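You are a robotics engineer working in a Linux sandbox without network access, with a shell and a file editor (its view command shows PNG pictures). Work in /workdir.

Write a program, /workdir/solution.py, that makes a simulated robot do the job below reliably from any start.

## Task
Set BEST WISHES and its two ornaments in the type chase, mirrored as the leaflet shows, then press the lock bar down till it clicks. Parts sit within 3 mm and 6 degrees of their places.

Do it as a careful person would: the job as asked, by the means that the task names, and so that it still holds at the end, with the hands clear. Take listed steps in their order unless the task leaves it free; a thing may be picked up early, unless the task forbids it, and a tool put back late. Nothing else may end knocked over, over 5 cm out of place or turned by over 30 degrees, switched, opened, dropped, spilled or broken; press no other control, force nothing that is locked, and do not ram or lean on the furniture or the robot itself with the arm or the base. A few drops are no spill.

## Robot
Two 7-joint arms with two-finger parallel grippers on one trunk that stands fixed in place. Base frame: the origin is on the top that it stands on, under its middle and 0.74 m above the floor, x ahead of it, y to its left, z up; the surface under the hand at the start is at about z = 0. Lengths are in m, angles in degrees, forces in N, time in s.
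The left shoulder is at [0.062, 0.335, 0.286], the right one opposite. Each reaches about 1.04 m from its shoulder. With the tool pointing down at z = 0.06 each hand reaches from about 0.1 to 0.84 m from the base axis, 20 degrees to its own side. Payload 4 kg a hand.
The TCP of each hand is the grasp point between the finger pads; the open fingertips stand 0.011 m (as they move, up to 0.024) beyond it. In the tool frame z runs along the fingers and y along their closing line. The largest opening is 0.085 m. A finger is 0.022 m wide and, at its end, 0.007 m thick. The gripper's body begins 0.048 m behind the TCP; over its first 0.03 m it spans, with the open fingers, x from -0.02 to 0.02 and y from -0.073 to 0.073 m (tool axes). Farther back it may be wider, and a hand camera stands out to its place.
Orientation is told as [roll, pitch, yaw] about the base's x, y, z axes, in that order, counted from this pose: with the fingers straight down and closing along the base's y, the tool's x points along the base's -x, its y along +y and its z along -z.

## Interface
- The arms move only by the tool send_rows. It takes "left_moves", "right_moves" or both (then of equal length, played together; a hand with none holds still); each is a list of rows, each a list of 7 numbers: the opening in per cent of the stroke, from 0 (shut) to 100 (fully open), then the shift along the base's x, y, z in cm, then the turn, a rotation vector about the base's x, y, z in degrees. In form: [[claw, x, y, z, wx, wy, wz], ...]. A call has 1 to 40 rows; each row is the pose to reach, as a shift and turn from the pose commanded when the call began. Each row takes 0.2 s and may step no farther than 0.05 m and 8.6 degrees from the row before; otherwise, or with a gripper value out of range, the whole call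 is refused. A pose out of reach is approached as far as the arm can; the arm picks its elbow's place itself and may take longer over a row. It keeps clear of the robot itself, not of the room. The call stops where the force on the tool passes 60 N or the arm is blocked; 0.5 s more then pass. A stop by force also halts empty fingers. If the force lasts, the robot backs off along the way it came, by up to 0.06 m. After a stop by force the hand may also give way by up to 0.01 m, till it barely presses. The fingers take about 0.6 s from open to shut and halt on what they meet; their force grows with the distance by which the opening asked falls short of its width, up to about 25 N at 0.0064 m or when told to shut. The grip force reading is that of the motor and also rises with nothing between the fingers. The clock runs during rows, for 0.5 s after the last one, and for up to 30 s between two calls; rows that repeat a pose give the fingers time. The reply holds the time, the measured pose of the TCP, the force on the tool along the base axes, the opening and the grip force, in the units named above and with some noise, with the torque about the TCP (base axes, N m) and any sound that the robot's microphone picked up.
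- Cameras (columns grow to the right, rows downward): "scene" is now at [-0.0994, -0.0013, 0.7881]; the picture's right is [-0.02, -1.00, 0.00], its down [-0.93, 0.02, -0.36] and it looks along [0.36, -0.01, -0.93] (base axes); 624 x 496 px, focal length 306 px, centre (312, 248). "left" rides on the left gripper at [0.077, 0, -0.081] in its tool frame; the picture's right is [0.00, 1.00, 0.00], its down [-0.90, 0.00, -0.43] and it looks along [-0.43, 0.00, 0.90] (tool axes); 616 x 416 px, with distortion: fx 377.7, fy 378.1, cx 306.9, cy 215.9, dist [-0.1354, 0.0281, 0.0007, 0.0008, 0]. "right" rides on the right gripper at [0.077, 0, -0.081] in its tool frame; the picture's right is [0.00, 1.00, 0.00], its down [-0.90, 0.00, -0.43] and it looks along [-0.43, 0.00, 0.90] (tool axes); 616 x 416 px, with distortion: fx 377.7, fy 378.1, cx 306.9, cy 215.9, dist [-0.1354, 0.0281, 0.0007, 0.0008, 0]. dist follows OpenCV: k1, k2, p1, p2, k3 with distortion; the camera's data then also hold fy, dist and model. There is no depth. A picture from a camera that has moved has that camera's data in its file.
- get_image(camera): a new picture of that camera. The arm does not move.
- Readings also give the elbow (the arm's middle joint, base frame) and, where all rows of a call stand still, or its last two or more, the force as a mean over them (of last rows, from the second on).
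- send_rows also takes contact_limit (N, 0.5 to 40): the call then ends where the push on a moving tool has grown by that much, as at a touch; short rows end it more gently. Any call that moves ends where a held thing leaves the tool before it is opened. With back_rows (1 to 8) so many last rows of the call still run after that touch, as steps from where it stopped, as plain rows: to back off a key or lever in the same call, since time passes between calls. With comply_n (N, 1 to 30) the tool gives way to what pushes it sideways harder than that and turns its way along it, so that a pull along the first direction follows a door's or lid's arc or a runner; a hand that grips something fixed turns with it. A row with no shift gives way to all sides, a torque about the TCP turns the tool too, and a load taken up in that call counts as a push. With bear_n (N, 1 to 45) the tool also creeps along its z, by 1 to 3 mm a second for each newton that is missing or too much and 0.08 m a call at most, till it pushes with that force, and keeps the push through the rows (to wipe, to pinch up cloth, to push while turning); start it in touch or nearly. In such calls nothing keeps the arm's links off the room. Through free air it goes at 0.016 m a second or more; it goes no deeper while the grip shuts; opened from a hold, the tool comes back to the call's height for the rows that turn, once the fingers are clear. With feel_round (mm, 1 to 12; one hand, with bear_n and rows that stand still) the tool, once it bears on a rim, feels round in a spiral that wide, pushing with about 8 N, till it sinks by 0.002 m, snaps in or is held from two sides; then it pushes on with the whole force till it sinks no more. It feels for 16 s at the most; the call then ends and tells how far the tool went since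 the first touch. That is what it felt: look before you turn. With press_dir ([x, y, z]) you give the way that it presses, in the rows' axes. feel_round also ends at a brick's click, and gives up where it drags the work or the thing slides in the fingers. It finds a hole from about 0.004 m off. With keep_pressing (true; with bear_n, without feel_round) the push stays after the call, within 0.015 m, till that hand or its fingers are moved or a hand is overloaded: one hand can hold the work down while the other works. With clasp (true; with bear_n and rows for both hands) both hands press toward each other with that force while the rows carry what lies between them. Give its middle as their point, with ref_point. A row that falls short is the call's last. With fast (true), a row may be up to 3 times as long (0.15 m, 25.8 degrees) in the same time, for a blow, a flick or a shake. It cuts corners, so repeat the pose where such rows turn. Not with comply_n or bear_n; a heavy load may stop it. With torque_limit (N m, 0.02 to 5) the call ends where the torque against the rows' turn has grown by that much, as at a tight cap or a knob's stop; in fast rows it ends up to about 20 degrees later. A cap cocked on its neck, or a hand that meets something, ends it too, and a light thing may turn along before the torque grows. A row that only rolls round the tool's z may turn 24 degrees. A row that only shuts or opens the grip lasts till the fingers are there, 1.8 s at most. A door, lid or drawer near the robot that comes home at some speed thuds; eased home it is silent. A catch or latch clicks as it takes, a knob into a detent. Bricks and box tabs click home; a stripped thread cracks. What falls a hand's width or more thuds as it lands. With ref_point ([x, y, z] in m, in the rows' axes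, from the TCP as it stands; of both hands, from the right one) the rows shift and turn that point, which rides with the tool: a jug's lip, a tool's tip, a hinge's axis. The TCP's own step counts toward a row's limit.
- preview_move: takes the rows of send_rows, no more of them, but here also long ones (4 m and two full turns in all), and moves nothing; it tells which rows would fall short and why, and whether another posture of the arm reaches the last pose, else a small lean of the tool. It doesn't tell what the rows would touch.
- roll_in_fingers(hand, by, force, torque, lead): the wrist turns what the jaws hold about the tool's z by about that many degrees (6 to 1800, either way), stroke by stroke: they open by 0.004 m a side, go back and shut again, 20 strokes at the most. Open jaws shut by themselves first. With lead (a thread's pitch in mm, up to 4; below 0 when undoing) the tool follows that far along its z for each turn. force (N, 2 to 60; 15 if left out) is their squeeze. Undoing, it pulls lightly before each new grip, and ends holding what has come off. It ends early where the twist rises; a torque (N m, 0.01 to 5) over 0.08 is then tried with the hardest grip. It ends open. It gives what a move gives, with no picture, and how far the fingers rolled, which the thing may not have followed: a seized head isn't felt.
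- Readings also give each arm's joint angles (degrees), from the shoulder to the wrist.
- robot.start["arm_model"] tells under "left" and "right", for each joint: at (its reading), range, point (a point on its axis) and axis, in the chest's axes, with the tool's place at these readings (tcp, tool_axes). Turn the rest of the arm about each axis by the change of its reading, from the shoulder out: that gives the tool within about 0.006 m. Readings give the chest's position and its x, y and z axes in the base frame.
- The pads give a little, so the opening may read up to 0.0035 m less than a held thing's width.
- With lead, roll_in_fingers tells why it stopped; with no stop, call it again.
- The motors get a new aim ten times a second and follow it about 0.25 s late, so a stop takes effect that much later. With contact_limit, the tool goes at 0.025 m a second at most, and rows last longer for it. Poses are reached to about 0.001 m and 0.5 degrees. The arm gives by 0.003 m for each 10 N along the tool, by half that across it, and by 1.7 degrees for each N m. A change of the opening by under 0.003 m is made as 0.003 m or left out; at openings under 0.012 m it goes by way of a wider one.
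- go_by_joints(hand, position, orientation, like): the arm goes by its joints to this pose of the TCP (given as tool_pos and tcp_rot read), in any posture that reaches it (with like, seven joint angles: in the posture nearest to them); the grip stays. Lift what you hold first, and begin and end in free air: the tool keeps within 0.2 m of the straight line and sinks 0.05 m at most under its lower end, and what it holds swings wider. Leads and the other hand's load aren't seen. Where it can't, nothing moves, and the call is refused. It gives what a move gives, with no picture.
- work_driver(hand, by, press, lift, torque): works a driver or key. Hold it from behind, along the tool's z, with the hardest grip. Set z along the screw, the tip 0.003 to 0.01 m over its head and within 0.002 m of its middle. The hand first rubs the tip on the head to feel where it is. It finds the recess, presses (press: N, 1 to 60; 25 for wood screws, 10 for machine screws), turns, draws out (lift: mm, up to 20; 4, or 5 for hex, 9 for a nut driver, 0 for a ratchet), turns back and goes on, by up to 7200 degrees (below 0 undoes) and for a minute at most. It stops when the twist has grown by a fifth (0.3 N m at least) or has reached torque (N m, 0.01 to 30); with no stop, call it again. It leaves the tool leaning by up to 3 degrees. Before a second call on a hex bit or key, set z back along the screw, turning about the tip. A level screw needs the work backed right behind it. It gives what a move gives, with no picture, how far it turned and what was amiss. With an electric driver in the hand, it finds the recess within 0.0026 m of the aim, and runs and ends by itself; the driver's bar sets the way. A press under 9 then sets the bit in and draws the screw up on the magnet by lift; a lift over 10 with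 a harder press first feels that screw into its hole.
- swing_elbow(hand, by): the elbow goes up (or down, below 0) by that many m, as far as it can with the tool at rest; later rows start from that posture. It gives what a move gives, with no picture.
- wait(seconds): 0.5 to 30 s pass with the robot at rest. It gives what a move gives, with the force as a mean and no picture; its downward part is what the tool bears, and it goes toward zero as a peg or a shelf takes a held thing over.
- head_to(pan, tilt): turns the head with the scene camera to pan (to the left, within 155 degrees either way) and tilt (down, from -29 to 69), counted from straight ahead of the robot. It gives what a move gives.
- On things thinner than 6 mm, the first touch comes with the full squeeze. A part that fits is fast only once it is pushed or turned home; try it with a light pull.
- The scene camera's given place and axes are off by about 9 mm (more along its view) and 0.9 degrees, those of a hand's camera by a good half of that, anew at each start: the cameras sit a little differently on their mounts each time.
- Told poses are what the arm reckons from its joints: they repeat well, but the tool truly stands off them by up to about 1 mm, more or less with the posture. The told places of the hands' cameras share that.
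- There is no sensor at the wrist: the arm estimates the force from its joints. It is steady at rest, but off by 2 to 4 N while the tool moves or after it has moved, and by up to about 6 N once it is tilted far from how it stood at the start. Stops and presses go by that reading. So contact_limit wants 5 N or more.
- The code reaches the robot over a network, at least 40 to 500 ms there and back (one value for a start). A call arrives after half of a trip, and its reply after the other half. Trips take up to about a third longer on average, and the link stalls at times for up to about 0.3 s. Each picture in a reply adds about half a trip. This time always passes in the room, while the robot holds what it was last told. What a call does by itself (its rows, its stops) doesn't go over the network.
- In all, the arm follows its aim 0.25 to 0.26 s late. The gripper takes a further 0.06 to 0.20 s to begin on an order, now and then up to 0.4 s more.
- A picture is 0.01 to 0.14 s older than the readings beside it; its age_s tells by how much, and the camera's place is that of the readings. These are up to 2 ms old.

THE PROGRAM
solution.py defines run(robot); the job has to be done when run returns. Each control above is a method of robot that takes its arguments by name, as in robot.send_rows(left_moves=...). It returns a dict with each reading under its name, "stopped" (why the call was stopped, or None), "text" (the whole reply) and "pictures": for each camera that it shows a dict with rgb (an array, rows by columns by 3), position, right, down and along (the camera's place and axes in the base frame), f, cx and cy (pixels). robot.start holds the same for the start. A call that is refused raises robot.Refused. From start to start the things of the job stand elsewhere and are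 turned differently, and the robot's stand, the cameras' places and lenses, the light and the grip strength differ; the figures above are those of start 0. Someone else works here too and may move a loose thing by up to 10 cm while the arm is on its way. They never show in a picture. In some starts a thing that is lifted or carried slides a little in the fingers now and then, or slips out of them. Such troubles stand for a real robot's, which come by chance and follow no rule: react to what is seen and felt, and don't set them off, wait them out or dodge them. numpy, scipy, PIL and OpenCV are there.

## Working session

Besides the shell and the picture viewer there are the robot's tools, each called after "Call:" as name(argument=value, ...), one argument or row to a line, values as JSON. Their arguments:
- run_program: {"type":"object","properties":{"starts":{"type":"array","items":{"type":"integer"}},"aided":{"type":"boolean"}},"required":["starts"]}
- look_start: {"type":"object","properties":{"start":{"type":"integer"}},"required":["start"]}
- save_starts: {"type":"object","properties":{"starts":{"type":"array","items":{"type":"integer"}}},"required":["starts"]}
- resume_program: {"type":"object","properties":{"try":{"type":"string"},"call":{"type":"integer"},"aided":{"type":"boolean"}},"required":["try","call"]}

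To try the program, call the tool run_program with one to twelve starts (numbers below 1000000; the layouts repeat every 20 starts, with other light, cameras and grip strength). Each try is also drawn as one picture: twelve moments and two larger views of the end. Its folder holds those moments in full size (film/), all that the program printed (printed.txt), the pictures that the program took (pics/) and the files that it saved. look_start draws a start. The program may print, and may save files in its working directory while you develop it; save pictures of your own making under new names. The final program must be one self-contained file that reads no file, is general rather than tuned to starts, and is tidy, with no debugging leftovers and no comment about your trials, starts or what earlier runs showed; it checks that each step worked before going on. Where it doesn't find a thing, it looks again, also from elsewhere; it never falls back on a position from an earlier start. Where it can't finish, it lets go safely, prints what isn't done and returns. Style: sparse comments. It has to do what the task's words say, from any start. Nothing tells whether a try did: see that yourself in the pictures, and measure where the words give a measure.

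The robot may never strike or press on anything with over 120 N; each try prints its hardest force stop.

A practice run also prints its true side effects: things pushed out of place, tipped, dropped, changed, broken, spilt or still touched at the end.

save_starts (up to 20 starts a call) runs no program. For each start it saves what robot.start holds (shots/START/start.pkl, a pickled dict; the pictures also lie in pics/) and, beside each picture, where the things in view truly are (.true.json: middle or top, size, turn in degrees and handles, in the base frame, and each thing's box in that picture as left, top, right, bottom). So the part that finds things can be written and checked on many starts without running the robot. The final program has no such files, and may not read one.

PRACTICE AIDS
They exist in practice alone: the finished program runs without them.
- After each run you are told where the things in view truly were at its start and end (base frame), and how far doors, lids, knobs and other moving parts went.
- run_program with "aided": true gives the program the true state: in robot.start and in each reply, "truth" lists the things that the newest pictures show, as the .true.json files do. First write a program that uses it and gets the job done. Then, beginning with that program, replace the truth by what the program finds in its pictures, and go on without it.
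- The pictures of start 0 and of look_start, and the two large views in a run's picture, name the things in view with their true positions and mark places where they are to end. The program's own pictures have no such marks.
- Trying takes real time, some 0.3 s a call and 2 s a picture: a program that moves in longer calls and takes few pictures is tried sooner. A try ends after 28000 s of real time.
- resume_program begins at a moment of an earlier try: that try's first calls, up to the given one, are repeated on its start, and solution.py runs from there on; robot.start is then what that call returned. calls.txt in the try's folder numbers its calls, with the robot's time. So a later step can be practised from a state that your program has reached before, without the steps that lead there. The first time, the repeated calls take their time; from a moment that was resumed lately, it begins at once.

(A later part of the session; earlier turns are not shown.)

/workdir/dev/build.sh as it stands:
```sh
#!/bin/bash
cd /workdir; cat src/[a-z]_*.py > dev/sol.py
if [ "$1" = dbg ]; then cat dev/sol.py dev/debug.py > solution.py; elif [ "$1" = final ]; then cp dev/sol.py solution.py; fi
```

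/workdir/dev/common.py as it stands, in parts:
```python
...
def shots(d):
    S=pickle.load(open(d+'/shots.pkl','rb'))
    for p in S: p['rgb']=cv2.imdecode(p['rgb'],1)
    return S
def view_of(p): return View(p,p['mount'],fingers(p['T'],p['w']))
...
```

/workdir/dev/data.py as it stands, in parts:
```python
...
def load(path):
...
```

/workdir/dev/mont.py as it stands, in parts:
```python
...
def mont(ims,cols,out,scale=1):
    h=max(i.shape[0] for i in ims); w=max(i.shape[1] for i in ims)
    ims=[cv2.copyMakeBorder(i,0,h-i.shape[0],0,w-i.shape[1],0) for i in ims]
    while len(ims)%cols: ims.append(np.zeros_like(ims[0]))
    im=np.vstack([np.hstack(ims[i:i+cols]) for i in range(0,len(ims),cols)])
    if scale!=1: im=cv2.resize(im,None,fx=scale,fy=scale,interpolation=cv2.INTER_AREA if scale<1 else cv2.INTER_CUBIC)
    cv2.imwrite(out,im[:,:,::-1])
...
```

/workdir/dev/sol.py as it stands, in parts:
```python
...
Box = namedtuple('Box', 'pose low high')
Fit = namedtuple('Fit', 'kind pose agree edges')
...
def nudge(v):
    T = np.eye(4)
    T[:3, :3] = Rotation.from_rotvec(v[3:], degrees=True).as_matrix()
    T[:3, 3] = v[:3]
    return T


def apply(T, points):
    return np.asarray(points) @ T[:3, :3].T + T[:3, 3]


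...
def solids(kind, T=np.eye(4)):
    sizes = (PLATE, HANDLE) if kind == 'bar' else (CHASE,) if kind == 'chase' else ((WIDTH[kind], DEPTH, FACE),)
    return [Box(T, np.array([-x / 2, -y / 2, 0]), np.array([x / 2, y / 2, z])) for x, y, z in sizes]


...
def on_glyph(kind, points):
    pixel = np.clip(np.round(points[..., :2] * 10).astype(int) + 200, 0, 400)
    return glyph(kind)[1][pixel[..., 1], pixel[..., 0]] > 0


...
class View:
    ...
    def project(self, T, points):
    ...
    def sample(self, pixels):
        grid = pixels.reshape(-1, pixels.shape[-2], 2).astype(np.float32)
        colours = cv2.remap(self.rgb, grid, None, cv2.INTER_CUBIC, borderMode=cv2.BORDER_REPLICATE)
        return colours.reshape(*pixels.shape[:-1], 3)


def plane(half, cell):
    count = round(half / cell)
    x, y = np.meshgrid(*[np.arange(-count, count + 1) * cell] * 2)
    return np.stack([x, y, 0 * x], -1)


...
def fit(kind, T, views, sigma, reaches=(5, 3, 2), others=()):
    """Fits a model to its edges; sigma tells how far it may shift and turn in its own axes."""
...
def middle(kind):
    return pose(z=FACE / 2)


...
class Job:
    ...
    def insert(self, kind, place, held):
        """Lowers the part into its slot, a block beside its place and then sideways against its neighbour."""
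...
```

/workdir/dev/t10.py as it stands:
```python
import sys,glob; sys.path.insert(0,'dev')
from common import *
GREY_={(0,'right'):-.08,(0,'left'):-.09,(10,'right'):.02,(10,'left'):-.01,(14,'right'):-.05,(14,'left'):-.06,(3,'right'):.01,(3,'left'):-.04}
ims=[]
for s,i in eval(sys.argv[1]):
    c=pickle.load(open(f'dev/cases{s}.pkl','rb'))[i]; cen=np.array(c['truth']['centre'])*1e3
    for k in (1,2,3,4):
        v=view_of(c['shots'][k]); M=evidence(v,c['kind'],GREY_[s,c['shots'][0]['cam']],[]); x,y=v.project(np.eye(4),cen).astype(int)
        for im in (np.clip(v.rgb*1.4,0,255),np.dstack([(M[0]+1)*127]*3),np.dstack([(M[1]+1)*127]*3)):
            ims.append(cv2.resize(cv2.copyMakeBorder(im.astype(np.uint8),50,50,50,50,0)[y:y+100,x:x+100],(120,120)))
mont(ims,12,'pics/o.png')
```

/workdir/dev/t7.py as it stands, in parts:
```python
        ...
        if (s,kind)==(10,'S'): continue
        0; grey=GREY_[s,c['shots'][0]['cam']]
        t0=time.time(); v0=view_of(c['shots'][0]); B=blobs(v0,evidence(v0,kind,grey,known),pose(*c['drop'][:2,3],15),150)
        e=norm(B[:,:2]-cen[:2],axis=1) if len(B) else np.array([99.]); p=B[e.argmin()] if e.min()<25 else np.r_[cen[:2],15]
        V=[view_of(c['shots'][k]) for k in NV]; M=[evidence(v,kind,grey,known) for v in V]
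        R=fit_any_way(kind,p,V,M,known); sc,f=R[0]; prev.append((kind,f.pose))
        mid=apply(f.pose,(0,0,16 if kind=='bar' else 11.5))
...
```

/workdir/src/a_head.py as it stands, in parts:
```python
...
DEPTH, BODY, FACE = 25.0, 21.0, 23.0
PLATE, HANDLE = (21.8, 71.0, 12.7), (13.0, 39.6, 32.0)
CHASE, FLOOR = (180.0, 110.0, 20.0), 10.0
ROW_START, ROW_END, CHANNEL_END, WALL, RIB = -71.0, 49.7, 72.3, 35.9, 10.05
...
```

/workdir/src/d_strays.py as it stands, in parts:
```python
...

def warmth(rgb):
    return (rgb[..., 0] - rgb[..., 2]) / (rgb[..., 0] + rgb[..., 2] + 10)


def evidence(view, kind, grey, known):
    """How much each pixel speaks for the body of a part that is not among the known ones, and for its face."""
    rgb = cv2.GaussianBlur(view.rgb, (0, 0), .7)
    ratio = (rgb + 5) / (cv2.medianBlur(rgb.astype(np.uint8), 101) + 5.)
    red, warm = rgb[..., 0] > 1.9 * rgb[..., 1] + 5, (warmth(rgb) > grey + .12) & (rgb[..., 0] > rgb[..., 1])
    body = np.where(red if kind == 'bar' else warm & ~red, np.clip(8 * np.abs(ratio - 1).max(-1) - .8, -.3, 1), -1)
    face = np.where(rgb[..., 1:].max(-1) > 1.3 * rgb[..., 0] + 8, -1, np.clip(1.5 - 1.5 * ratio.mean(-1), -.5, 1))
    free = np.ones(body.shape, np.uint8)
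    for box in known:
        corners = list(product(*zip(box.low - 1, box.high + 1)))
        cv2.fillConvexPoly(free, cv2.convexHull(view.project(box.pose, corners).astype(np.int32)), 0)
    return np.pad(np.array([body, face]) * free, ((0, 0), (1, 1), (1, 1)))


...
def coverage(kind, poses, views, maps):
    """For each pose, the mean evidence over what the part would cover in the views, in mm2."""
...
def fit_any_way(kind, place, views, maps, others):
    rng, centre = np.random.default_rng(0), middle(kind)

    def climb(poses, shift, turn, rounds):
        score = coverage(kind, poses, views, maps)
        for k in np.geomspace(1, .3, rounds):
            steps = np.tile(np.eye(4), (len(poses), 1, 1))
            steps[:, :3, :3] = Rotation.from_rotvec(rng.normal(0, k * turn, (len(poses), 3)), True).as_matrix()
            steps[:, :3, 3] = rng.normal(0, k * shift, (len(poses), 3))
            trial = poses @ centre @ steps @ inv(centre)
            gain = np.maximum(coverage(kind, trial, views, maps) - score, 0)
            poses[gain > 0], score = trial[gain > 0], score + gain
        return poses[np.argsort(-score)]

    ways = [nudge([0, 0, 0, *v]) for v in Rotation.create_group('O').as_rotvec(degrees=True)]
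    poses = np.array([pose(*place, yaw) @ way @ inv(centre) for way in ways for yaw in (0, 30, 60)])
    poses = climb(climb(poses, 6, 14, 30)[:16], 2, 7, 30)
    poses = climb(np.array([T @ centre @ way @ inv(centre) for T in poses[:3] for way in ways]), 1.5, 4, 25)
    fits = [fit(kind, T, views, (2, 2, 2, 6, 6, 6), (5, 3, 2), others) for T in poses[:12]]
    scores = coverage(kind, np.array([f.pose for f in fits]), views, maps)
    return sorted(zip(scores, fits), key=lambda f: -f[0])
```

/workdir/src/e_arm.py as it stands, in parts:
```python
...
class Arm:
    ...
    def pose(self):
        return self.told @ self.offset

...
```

View /workdir/pics/o.png

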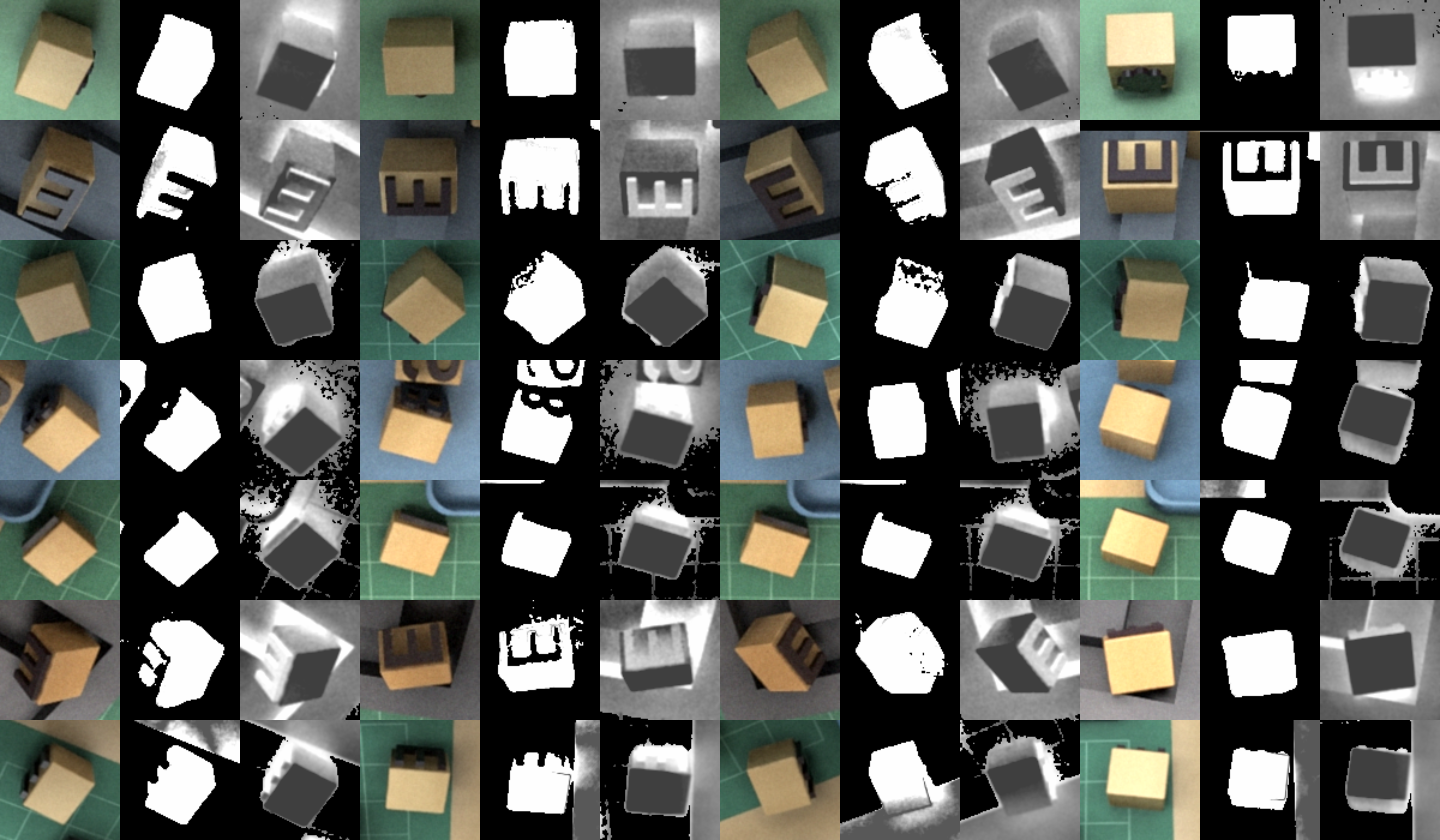

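```bash
cd /workdir && python - <<'E'
p='src/d_strays.py'; s=open(p).read()
a=s.index("def warmth"); b=s.index("    free = np.ones")
s=s[:a]+'''def evidence(view, kind, grey, known):
    """How much each pixel speaks for the body of a part that is not among the known ones, and for its face."""
    rgb = cv2.GaussianBlur(view.rgb, (0, 0), .7)
    ratio = (rgb + 5) / (cv2.medianBlur(rgb.astype(np.uint8), 101) + 5.)
    r, g, b = np.moveaxis(rgb * grey.mean() / grey + 5, -1, 0)
    red, yellow = (r - g) / (r + g), (g - b) / (g + b)
    matching = red > .3 if kind == 'bar' else (yellow > .06) & (red > -.04) & (red < .3)
    body = np.where(matching, np.clip(8 * np.abs(ratio - 1).max(-1) - .8, -.3, 1), -1)
    face = np.where(matching, -1, np.clip(.3 + 5 * red, -1, .3) + np.clip(2 - 4 * ratio.mean(-1), 0, .7))
'''+s[b:]
a=s.index("    poses = climb(np.array([T @ centre")
s=s[:a]+'''    poses = np.r_[poses[:4], climb(np.array([poses[0] @ centre @ way @ inv(centre) for way in ways]), 1.5, 3, 25)]
    poses = np.array([fit(kind, T, views, (2, 2, 2, 5, 5, 5), (6, 4, 2), others).pose for T in poses])
    agree = [np.mean([fit(kind, T, [view], (.7, .7, .7, 0, 0, 0), (3,), others).agree for view in views]) for T in poses]
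    scores = coverage(kind, poses, views, maps)
    return sorted([(sc, Fit(kind, T, a, 99)) for sc, T, a in zip(scores, poses, agree)], key=lambda f: -f[0] / 700 - f[1].agree)
'''
open(p,'w').write(s)
p='dev/t7.py'; s=open(p).read()
s=s.replace("grey=GREY_[s,c['shots'][0]['cam']]","grey=c['grey']")
open(p,'w').write(s)
p='dev/t10.py'; s=open(p).read()
s=s.replace("GREY_[s,c['shots'][0]['cam']]","c['grey']")
open(p,'w').write(s)
E
dev/build.sh; python - <<'E'
import sys; sys.path.insert(0,'/workdir/dev')
from common import *
for s in (0,3,10,14):
    d=f'/workdir/runs/011_start{s}'; S=shots(d); C=pickle.load(open(f'/workdir/dev/cases{s}.pkl','rb'))
    for c in C:
        q=[q for q in S if q['cam']==c['shots'][0]['cam'] and 'calibrate' in q['name']][0]; v=View(q,c['shots'][0]['mount'])
        c['grey']=np.median(v.sample(v.project(c['chase'],plane(45,5)+(0,0,15))),(0,1))
    pickle.dump(C,open(f'/workdir/dev/cases{s}.pkl','wb'))
E
python dev/t7.py "(0,3,10,14)"
```

```text
0 B blobs 8 rank 4 e2 | cov 439 ag 0.91 alt 287 0.86 err [-0.5  1.8 -0.1] tilt 0/0 yaw -89/-89 1.6s
0 daisy blobs 85 rank 71 e2 | cov 662 ag 0.94 alt 621 0.79 err [-0.1  2.1  0.6] tilt 89/90 yaw -91/91 1.7s
0 E blobs 20 rank 0 e5 | cov 404 ag 0.93 alt 346 0.88 err [-0.2  1.7 -0.4] tilt 0/0 yaw -89/-90 1.7s
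0 H blobs 9 rank 5 e5 | cov 576 ag 0.88 alt 583 0.75 err [ 0.6  2.5 -0.2] tilt 90/90 yaw -46/-46 1.6s
0 W blobs 7 rank 0 e1 | cov 641 ag 0.83 alt 645 0.80 err [ 0.7  2.3 -0.5] tilt 89/90 yaw 81/-47 1.8s
0 bar blobs 3 rank 2 e21 | cov 1363 ag 0.90 alt 1212 0.51 err [0.5 0.8 0. ] tilt 0/0 yaw -89/-89 2.1s
3 E blobs 78 rank 73 e8 | cov 427 ag 0.38 alt 416 0.22 err [ -1.   -1.5 -10.3] tilt 165/0 yaw 169/-12 1.7s
3 B blobs 21 rank 2 e2 | cov 400 ag 0.90 alt 436 0.84 err [-2.8 -1.3 -0.5] tilt 179/90 yaw -108/102 1.6s
3 daisy blobs 6 rank 2 e1 | cov 626 ag 0.95 alt 591 0.93 err [-0.6  0.8  0.3] tilt 89/90 yaw -34/-35 1.7s
3 E blobs 4 rank 0 e2 | cov 587 ag 0.91 alt 582 0.89 err [ 0.4  2.8 -0.2] tilt 90/90 yaw -42/-9 1.5s
3 H blobs 11 rank 2 e4 | cov 536 ag 0.98 alt 438 1.00 err [-0.9  0.5 -0.8] tilt 0/0 yaw -87/-87 1.7s
3 I blobs 16 rank 2 e3 | cov 486 ag 0.84 alt 492 0.79 err [-3.2 -1.9  0.6] tilt 79/90 yaw -104/19 1.5s
3 W blobs 6 rank 1 e7 | cov 638 ag 0.97 alt 533 1.00 err [-1.2  1.  -0.6] tilt 1/0 yaw 137/137 1.7s
3 bar blobs 2 rank 1 e22 | cov 1273 ag 0.87 alt 1093 0.43 err [-0.5  0.7 -0.3] tilt 0/0 yaw -86/-86 1.9s
10 B blobs 8 rank 7 e3 | cov 259 ag 0.79 alt 121 0.96 err [-3.1  3.   1.7] tilt 1/0 yaw -89/-89 1.6s
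10 daisy blobs 32 rank 28 e3 | cov 704 ag 0.93 alt 628 0.69 err [-2.3  2.6 -0.9] tilt 179/180 yaw 13/-167 1.6s
10 E blobs 5 rank 1 e4 | cov 466 ag 0.67 alt 411 0.66 err [-1.  -0.7 -4.5] tilt 108/57 yaw -85/-82 1.5s
10 H blobs 5 rank 1 e5 | cov 523 ag 0.99 alt 464 0.86 err [-1.7  2.6 -0.4] tilt 36/35 yaw -109/-110 1.6s
10 I blobs 17 rank 0 e4 | cov 489 ag 0.81 alt 497 0.72 err [-3.2  3.8  1.3] tilt 85/90 yaw 94/-4 1.4s
10 W blobs 13 rank 3 e1 | cov 716 ag 0.86 alt 691 0.81 err [-1.1  3.  -0.3] tilt 90/90 yaw 179/179 1.6s
10 bar blobs 5 rank 2 e14 | cov 996 ag 0.69 alt 713 0.53 err [-0.4  0.1 -0.1] tilt 7/0 yaw -67/-67 1.9s
14 E blobs 80 rank 74 e2 | cov 509 ag 0.82 alt 515 0.72 err [-1.4  1.4 -0.1] tilt 90/90 yaw -8/-97 1.6s
14 B blobs 34 rank 2 e1 | cov 696 ag 0.96 alt 637 0.84 err [-2.   2.2 -0.1] tilt 162/160 yaw -93/-93 1.6s
14 daisy blobs 25 rank 17 e1 | cov 528 ag 0.97 alt 346 1.00 err [-1.3  2.3 -0.5] tilt 0/0 yaw 91/-89 1.8s
14 S blobs 19 rank 5 e4 | cov 325 ag 0.89 alt 273 0.82 err [-2.5  1.1 -1.4] tilt 90/90 yaw 148/148 1.6s
14 E blobs 30 rank 27 e3 | cov 551 ag 0.88 alt 541 0.73 err [-1.2  1.8  0.2] tilt 89/90 yaw -121/-176 1.6s
14 H blobs 16 rank 14 e2 | cov 677 ag 0.98 alt 630 0.80 err [-1.1  1.7  0.6] tilt 89/90 yaw 92/78 1.7s
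14 I blobs 14 rank 1 e2 | cov 443 ag 0.88 alt 414 0.81 err [-2.   1.7 -0.1] tilt 100/90 yaw -134/105 1.5s
14 W blobs 9 rank 3 e5 | cov 609 ag 1.00 alt 453 1.00 err [ 0.   0.5 -0.6] tilt 0/0 yaw -91/-91 1.8s
14 bar blobs 3 rank 0 e11 | cov 1248 ag 0.94 alt 1143 0.43 err [ 0.1  0.6 -0.2] tilt 0/0 yaw 96/-84 2.2s
```

View /workdir/pics/o.png

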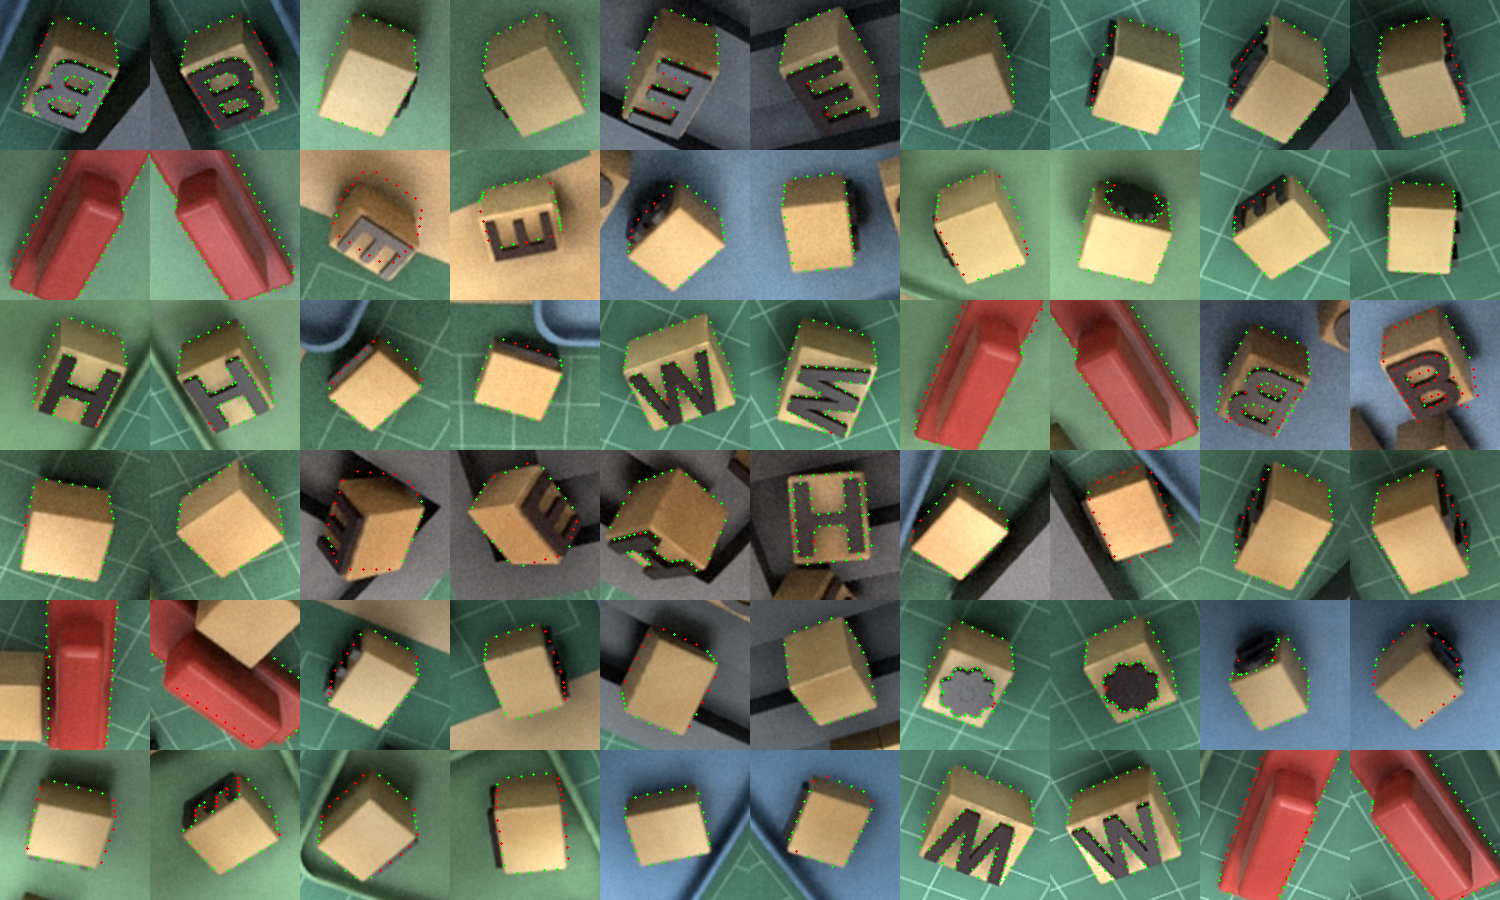

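```bash
cd /workdir && cat > dev/t11.py <<'E'
import sys,glob; sys.path.insert(0,'dev')
from common import *
ims=[]
for s,i in eval(sys.argv[1]):
    c=pickle.load(open(f'dev/cases{s}.pkl','rb'))[i]; cen=np.array(c['truth']['centre'])*1e3
    v=view_of(c['shots'][0]); M=evidence(v,c['kind'],c['grey'],[b for k,T in c['known'] for b in solids(k,T)])
    ims+=[np.clip(v.rgb*1.3,0,255).astype(np.uint8),np.dstack([(M[0]+1)*127]*3).astype(np.uint8)]
mont(ims,4,'pics/o.png',.6)
E
python dev/t11.py "((0,1),(10,1),(14,0),(14,4),(14,5),(3,9))"
```

```text
(no output)
```

View /workdir/pics/o.png

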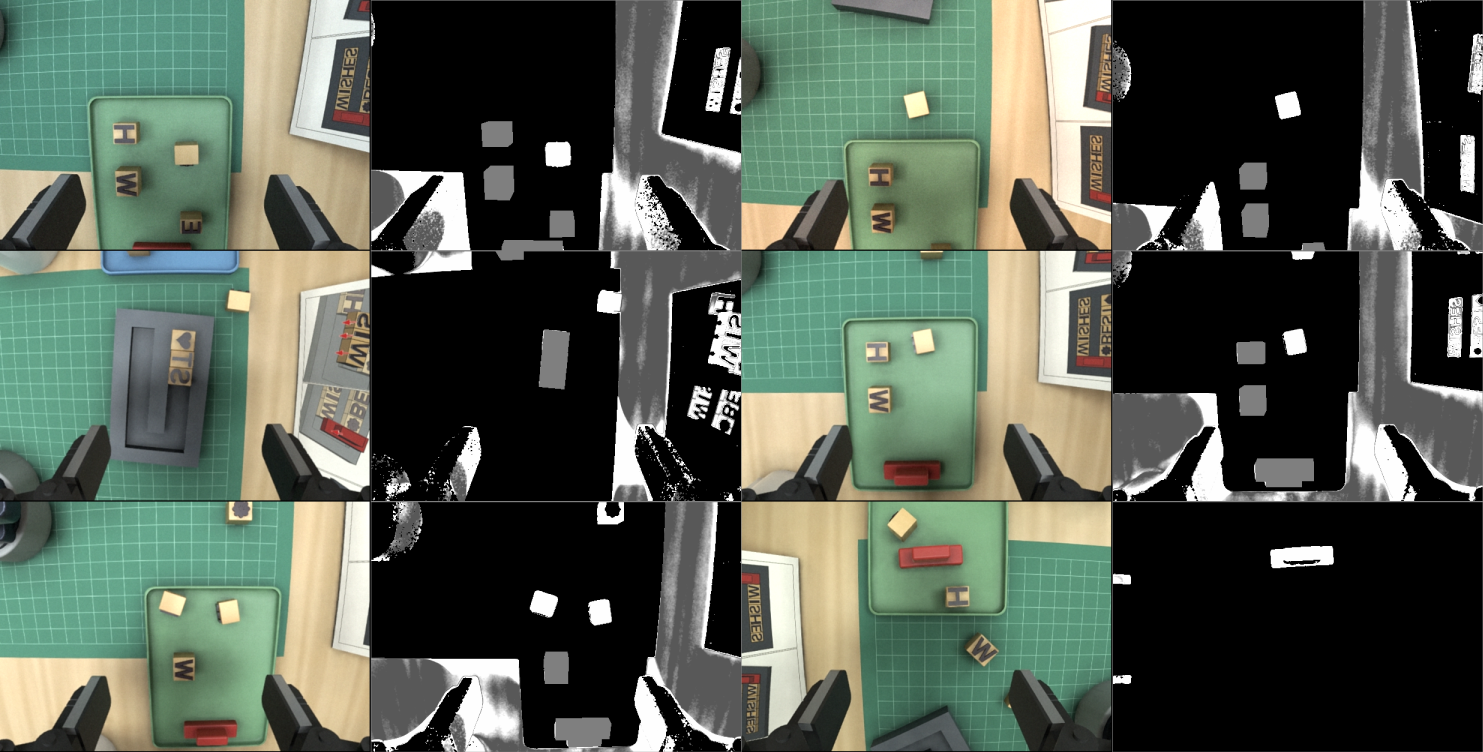

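```bash
cd /workdir && cat > src/d_strays.py <<'E'


# ---- parts that have fallen and may lie any way ----

MIDDLE = pose(z=FACE / 2)
QUARTER_TURNS = [nudge([0, 0, 0, *v]) for v in Rotation.create_group('O').as_rotvec(degrees=True)]


def skin(box, cell):
    """Points on the faces of a box, each with its outward normal times the area that it stands for."""
    size, rows = box.high - box.low, []
    for axis, side in product(range(3), (0, 1)):
        cuts = [np.linspace(.02, .98, int(length / cell) + 2) for length in size]
        cuts[axis] = [side]
        points = box.low + size * list(product(*cuts))
        normal = np.eye(3)[axis] * (2 * side - 1) * size.prod() / size[axis] / len(points)
        rows += [[*p, *normal] for p in points]
    return np.array(rows)


@lru_cache(None)
def surface(kind):
    """The skin of a part, and which of its points lie on the dark face."""
    boxes = solids(kind)
    if kind == 'bar':
        rows = np.r_[skin(boxes[0], 5), skin(boxes[1]._replace(low=boxes[1].low + (0, 0, PLATE[2])), 5)]
        return rows, np.zeros(len(rows), int)
    rows = skin(boxes[0]._replace(high=boxes[0].high - (0, 0, FACE - BODY)), 3.5)
    dark = (rows[:, 5] > 0) & on_glyph(kind, rows)
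    rows[dark, 2] = FACE
    return rows, dark.astype(int)


def chase_solids(T):
    x, y, top = CHASE[0] / 2, CHASE[1] / 2, CHASE[2]
    spans = ((-x, x, -y, y, FLOOR), (-x, x, WALL, y, top), (-x, x, -y, -WALL, top), (-x, ROW_START, -y, y, top),
             (CHANNEL_END, x, -y, y, top), (-x, ROW_END, -RIB, RIB, top))
    return [Box(T, np.array([a, c, 0]), np.array([b, d, z])) for a, b, c, d, z in spans]


def clearance(points, boxes):
    """How far each point stands off the table and the boxes."""
    room = points[..., 2]
    for box in boxes:
        p = apply(inv(box.pose), points)
        room = np.minimum(room, np.maximum(box.low - p, p - box.high).max(-1))
    return room


def levelled(T):
    """The nearest pose at which a face lies flat, turned about the part's middle."""
    axis = np.argmax(np.abs(T[2, :3]))
    turn = Rotation.align_vectors([np.eye(3)[axis] * np.sign(T[2, axis])], [T[2, :3]])[0]
    return T @ MIDDLE @ nudge([0, 0, 0, *-turn.as_rotvec(degrees=True)]) @ inv(MIDDLE)


def covered(view, boxes):
    mask = np.zeros(view.size[::-1], np.uint8)
    for box in boxes:
        pixels = view.project(box.pose, skin(box._replace(low=box.low - 1, high=box.high + 1), 20)[:, :3])
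        cv2.fillConvexPoly(mask, cv2.convexHull(pixels.astype(np.int32)), 1)
    return mask


def evidence(view, kind, grey, known):
    """How much each pixel speaks for the body of a part that is not among the known ones, and for its face."""
    r, g, b = np.moveaxis(cv2.GaussianBlur(view.rgb, (0, 0), .7) * grey.mean() / grey + 5, -1, 0)
    red, yellow, light = (r - g) / (r + g), (g - b) / (g + b), g / cv2.blur(g, (101, 101))
    body = red > .3 if kind == 'bar' else (yellow > .06) & (red > -.04) & (red < .3)
    face = np.where(body, -1, np.clip(.3 + 5 * red, -1, .3) + np.clip(2 - 4 * light, 0, .7))
    hand, wide = covered(view, view.hand), 2 * int(17 * view.focal[0] / view.pose[2, 3]) + 1
    table = cv2.morphologyEx(body | hand, cv2.MORPH_OPEN, np.ones((wide, wide)))
    maps = np.where(table | hand | covered(view, known), -.1, [2 * body - 1, face])
    return np.pad(maps, ((0, 0), (1, 1), (1, 1)))


def look_up(view, maps, points, layer=0):
    pixel = np.clip(view.project(np.eye(4), points) + 1.5, 0, view.size + 1).astype(int)
    return maps[layer, pixel[..., 1], pixel[..., 0]]


def blobs(view, maps, frame, half):
    """The places where something of a block's size is unaccounted for, likeliest first."""
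    grid = apply(frame, plane(half, 2))
    image = (look_up(view, maps, grid) > 0).astype(np.float32)
    image = cv2.GaussianBlur(image, (0, 0), 3) - cv2.GaussianBlur(image, (0, 0), 12)
    peaks = (image > .25) & (image == cv2.dilate(image, np.ones((21, 21))))
    return grid[peaks][np.argsort(-image[peaks])]


def fit_any_way(kind, place, views, maps, others):
    """Finds the pose of a part near place: by the colours that it covers, then by its edges."""
    rng, (rows, dark) = np.random.default_rng(0), surface(kind)

    def cover(poses):
        turned = poses[:, :3, :3].swapaxes(1, 2)
        points, normals = rows[:, :3] @ turned + poses[:, None, :3, 3], rows[:, 3:] @ turned
        score = 60 * np.minimum(clearance(points[:, ::3], near).min(1) + 2, 0)
        for view, seen in zip(views, maps):
            ray = view.pose[:3, 3] - poses[:, :3, 3]
            area = np.maximum(np.einsum('pki,pi->pk', normals, ray / norm(ray, axis=1)[:, None]), 0)
            score += (area * look_up(view, seen, points, dark)).sum(1) / len(views)
        return score

    def climb(poses, shift, turn, rounds):
        score = cover(poses)
        for k in np.geomspace(1, .3, rounds):
            steps = np.array([nudge(v) for v in rng.normal(0, k, (len(poses), 6)) * np.repeat((shift, turn), 3)])
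            trial = poses @ MIDDLE @ steps @ inv(MIDDLE)
            gain = np.maximum(cover(trial) - score, 0)
            poses[gain > 0], score = trial[gain > 0], score + gain
        return poses[np.argsort(-score)]

    def turned_every_way(centres):
        return np.array([T @ turn @ inv(MIDDLE) for T in centres for turn in QUARTER_TURNS])

    def refined(T):
        T = fit(kind, T, views, (2, 2, 2, 5, 5, 5), (6, 4, 2), others).pose
        flat = np.abs(T[2, :3]).max() > .97 and clearance(place, near) > 0 and not aloft(T)
        if flat:
            T = levelled(T)
            T = fit(kind, T, views, (2, 2, 2, *5 * np.abs(T[2, :3])), (4, 2), others).pose
        agree = np.mean([fit(kind, T, [view], (.7, .7, .7, 0, 0, 0), (3,), others).agree for view in views])
        return cover(T[None])[0], Fit(kind, T, agree, len(rows))

    def aloft(T): return False
    near = [box for box in others if clearance(np.add(place, (0, 0, 100)) * (1, 1, 0) + (0, 0, 60), [box]) < 60]
    poses = climb(turned_every_way(pose(*place, yaw) for yaw in (0, 30, 60)), 6, 14, 35)
    poses = climb(poses[:16], 2, 7, 35)
    poses = np.r_[poses[:4], climb(turned_every_way([poses[0] @ MIDDLE]), 1.5, 3, 25)]
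    return sorted(map(refined, poses), key=lambda f: -f[0] / 700 - f[1].agree)
E
python - <<'E'
p='/workdir/dev/t7.py'; s=open(p).read()
s=s.replace("R=fit_any_way(kind,p,V,M,known)","R=fit_any_way(kind,p,V,M,known+chase_solids(c['chase']))").replace("e=norm(B[:,:2]","B=B[B[:,0]<375]; e=norm(B[:,:2]")
open(p,'w').write(s)
E
dev/build.sh; python dev/t7.py "(0,3,10,14)"
```

```text
0 B blobs 2 rank 1 e4 | cov 443 ag 0.91 alt 294 0.86 err [-0.4  1.8 -0.1] tilt 0/0 yaw -89/-89 2.3s
0 daisy blobs 1 rank 0 e2 | cov 674 ag 0.95 alt 581 0.86 err [-0.1  2.1  0.6] tilt 90/90 yaw 116/91 2.1s
0 E blobs 4 rank 0 e1 | cov 429 ag 0.93 alt 356 0.89 err [-0.3  1.7 -0.3] tilt 0/0 yaw -89/-90 1.6s
0 H blobs 2 rank 0 e14 | cov 570 ag 0.88 alt 536 0.70 err [ 0.6  2.5 -0.2] tilt 90/90 yaw -46/-46 1.9s
0 W blobs 2 rank 0 e1 | cov 641 ag 0.83 alt 652 0.79 err [ 0.7  2.1 -0.5] tilt 90/90 yaw 109/-47 2.1s
0 bar blobs 2 rank 1 e21 | cov 1364 ag 0.90 alt 877 0.47 err [0.5 0.8 0.1] tilt 0/0 yaw 91/-89 2.3s
3 E blobs 1 rank 0 e11 | cov 264 ag 0.84 alt 135 0.62 err [-2.8 -0.4 -0.2] tilt 0/0 yaw -12/-12 1.9s
3 B blobs 1 rank 0 e2 | cov 406 ag 0.90 alt 442 0.83 err [-2.8 -1.3 -0.5] tilt 180/90 yaw -107/102 2.2s
3 daisy blobs 1 rank 0 e2 | cov 647 ag 0.95 alt 605 0.93 err [-0.7  0.9  0.4] tilt 90/90 yaw 142/-35 2.4s
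3 E blobs 1 rank 0 e2 | cov 588 ag 0.91 alt 583 0.90 err [ 0.4  2.8 -0.2] tilt 90/90 yaw 156/-9 2.1s
3 H blobs 5 rank 2 e5 | cov 556 ag 0.98 alt 431 1.00 err [-0.9  0.5 -0.8] tilt 0/0 yaw -87/-87 2.2s
3 I blobs 3 rank 1 e3 | cov 487 ag 0.81 alt 501 0.77 err [-3.1 -1.7  0.4] tilt 90/90 yaw 136/19 1.9s
3 W blobs 1 rank 0 e10 | cov 646 ag 0.97 alt 516 1.00 err [-1.2  1.  -0.6] tilt 0/0 yaw 137/137 2.4s
3 bar blobs 2 rank 1 e24 | cov 1268 ag 0.87 alt 970 0.43 err [-0.6  0.6 -0.3] tilt 0/0 yaw -86/-86 2.8s
10 B blobs 7 rank 4 e7 | cov 249 ag 0.81 alt 110 0.96 err [-3.   3.   1.6] tilt 0/0 yaw -89/-89 2.3s
10 daisy blobs 1 rank 0 e4 | cov 719 ag 0.94 alt 628 0.65 err [-2.2  2.5 -0.9] tilt 180/180 yaw 13/-167 2.2s
10 E blobs 1 rank 0 e3 | cov 533 ag 0.89 alt 508 0.85 err [-1.9  1.5 -0.8] tilt 57/57 yaw -83/-82 1.7s
10 H blobs 1 rank 0 e3 | cov 569 ag 0.93 alt 518 0.83 err [-1.6  2.7 -0.4] tilt 37/35 yaw -109/-110 1.9s
10 I blobs 3 rank 0 e6 | cov 508 ag 0.77 alt 504 0.78 err [-3.6  3.4  0.3] tilt 90/90 yaw 159/-4 2.1s
10 W blobs 3 rank 0 e1 | cov 713 ag 0.85 alt 690 0.80 err [-1.1  3.  -0.3] tilt 90/90 yaw 179/179 2.5s
10 bar blobs 2 rank 0 e18 | cov 535 ag 0.92 alt 224 0.41 err [-0.7  1.   0.2] tilt 0/0 yaw 113/-67 2.7s
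14 E blobs 1 rank 0 e4 | cov 515 ag 0.81 alt 494 0.71 err [-1.5  1.4 -0.1] tilt 90/90 yaw -170/-97 2.2s
14 B blobs 2 rank 0 e3 | cov 708 ag 0.99 alt 667 0.87 err [-2.   2.1 -0.2] tilt 162/160 yaw -93/-93 1.9s
14 daisy blobs 1 rank 0 e12 | cov 537 ag 0.97 alt 363 1.00 err [-1.3  2.4 -0.4] tilt 0/0 yaw 91/-89 2.4s
14 S blobs 3 rank 0 e4 | cov 333 ag 0.87 alt 274 0.86 err [-2.4  1.2 -1.2] tilt 90/90 yaw 148/148 2.1s
14 E blobs 1 rank 0 e3 | cov 570 ag 0.87 alt 561 0.75 err [-1.2  1.8  0.2] tilt 90/90 yaw 166/-176 2.2s
14 H blobs 1 rank 0 e2 | cov 675 ag 0.98 alt 653 0.78 err [-1.   1.9  0.6] tilt 90/90 yaw -174/78 2.1s
14 I blobs 4 rank 0 e3 | cov 428 ag 0.89 alt 432 0.70 err [-2.4  1.3 -0.6] tilt 90/90 yaw 127/105 1.7s
14 W blobs 2 rank 1 e9 | cov 617 ag 1.00 alt 443 1.00 err [ 0.   0.5 -0.6] tilt 0/0 yaw -91/-91 2.2s
14 bar blobs 2 rank 0 e15 | cov 1221 ag 0.95 alt 752 0.26 err [ 0.1  0.5 -0.2] tilt 0/0 yaw -84/-84 2.6s
```

```bash
cd /workdir && python - <<'E'
import json,glob,numpy as np
np.set_printoptions(precision=0,suppress=True,linewidth=200)
for s in range(20):
    T={}
    for f in glob.glob(f'shots/{s}/pics/*.true.json'):
        d=json.load(open(f)); d=d if isinstance(d,list) else d.get('things',list(d.values())[0])
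        for t in d: T[t['name']]=t
    if s==0:
        for n,t in T.items():
            if 'block' not in n: print({k:v for k,v in t.items() if k not in('box',)})
    g=lambda n:(np.r_[np.array(T[n]['centre'][:2])*1e3,T[n]['yaw']] if n in T else None)
    print(s,g('type leaflet'),g('type chase'),g('heart ornament block'),g('letter t block'))
E
```

```text
{'name': 'type chase', 'centre': [0.217, 0.145, 0.01], 'size': [0.18, 0.11, 0.02], 'yaw': -98.0, 'tilt': 0, 'foot_top_z': [0.0, 0.02]}
{'name': 'lock bar', 'centre': [0.24, -0.274, 0.02], 'size': [0.022, 0.071, 0.032], 'yaw': -90.0, 'tilt': 0, 'foot_top_z': [0.004, 0.036]}
{'name': 'type leaflet', 'centre': [0.515, 0.066, 0.133], 'size': [0.42, 0.193, 0.265], 'yaw': -98.0, 'tilt': 0, 'foot_top_z': [0.0, 0.265]}
{'name': 'linen tub', 'centre': [0.35, -0.47, 0.035], 'size': [0.19, 0.21, 0.07], 'yaw': -90.0, 'tilt': 0, 'foot_top_z': [0.0, 0.07]}
0 [515.  66. -98.] [217. 145. -98.] [ 275. -125.  -90.] [205. 357. -90.]
1 [533.   0. -81.] [ 270.  102. -102.] [ 325. -175.  -90.] [255. 307. -90.]
2 [496. -28. -85.] [ 233.   49. -104.] [ 275. -225.  -90.] [205. 257. -90.]
3 [505.   5. -90.] [233.  84. -62.] [ 275. -175.  -90.] [205. 307. -90.]
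4 [570.   0. -89.] [255.  99. -86.] [ 319. -174.  -88.] [255. 307. -90.]
5 [521.  67. -83.] [226. 163. -90.] [ 275. -125.  -90.] [205. 357. -90.]
6 [534.  16. -93.] [293.  94. -82.] [ 325. -175.  -90.] [255. 307. -90.]
7 [490.  74. -86.] [242. 158. -97.] [ 275. -125.  -90.] [205. 357. -90.]
8 [501.  41. -90.] [205. 155. -98.] [ 275. -125.  -90.] [206. 356. -93.]
9 [493.  57. -89.] [205. 151. -72.] [ 275. -125.  -90.] [205. 357. -90.]
10 [491.  47. -83.] [ 224.  146. -101.] [ 275. -125.  -90.] [202. 352. -87.]
11 [551.  -6. -98.] [268.  90. -82.] [ 325. -175.  -90.] [255. 307. -90.]
12 [505.  48. -75.] [237. 151. -97.] [ 272. -123.  -87.] [205. 357. -90.]
13 [516.  16. -86.] [212. 103. -86.] [ 270. -178.  -90.] [202. 302. -92.]
14 None [227. 138. -95.] [ 275. -125.  -90.] [205. 357. -90.]
15 [515.  59. -87.] [220. 146. -98.] [ 278. -129.  -93.] [205. 357. -90.]
16 [ 553.   -7. -102.] [263.  99. -91.] [ 330. -176.  -91.] [255. 307. -90.]
17 [519.  61. -80.] [242. 146. -94.] [ 275. -125.  -90.] [205. 357. -90.]
18 [ 532.   20. -101.] [263. 110. -95.] [ 325. -175.  -90.] [255. 307. -90.]
19 [533.  14. -93.] [297. 114. -87.] [ 325. -175.  -90.] [255. 307. -90.]
```

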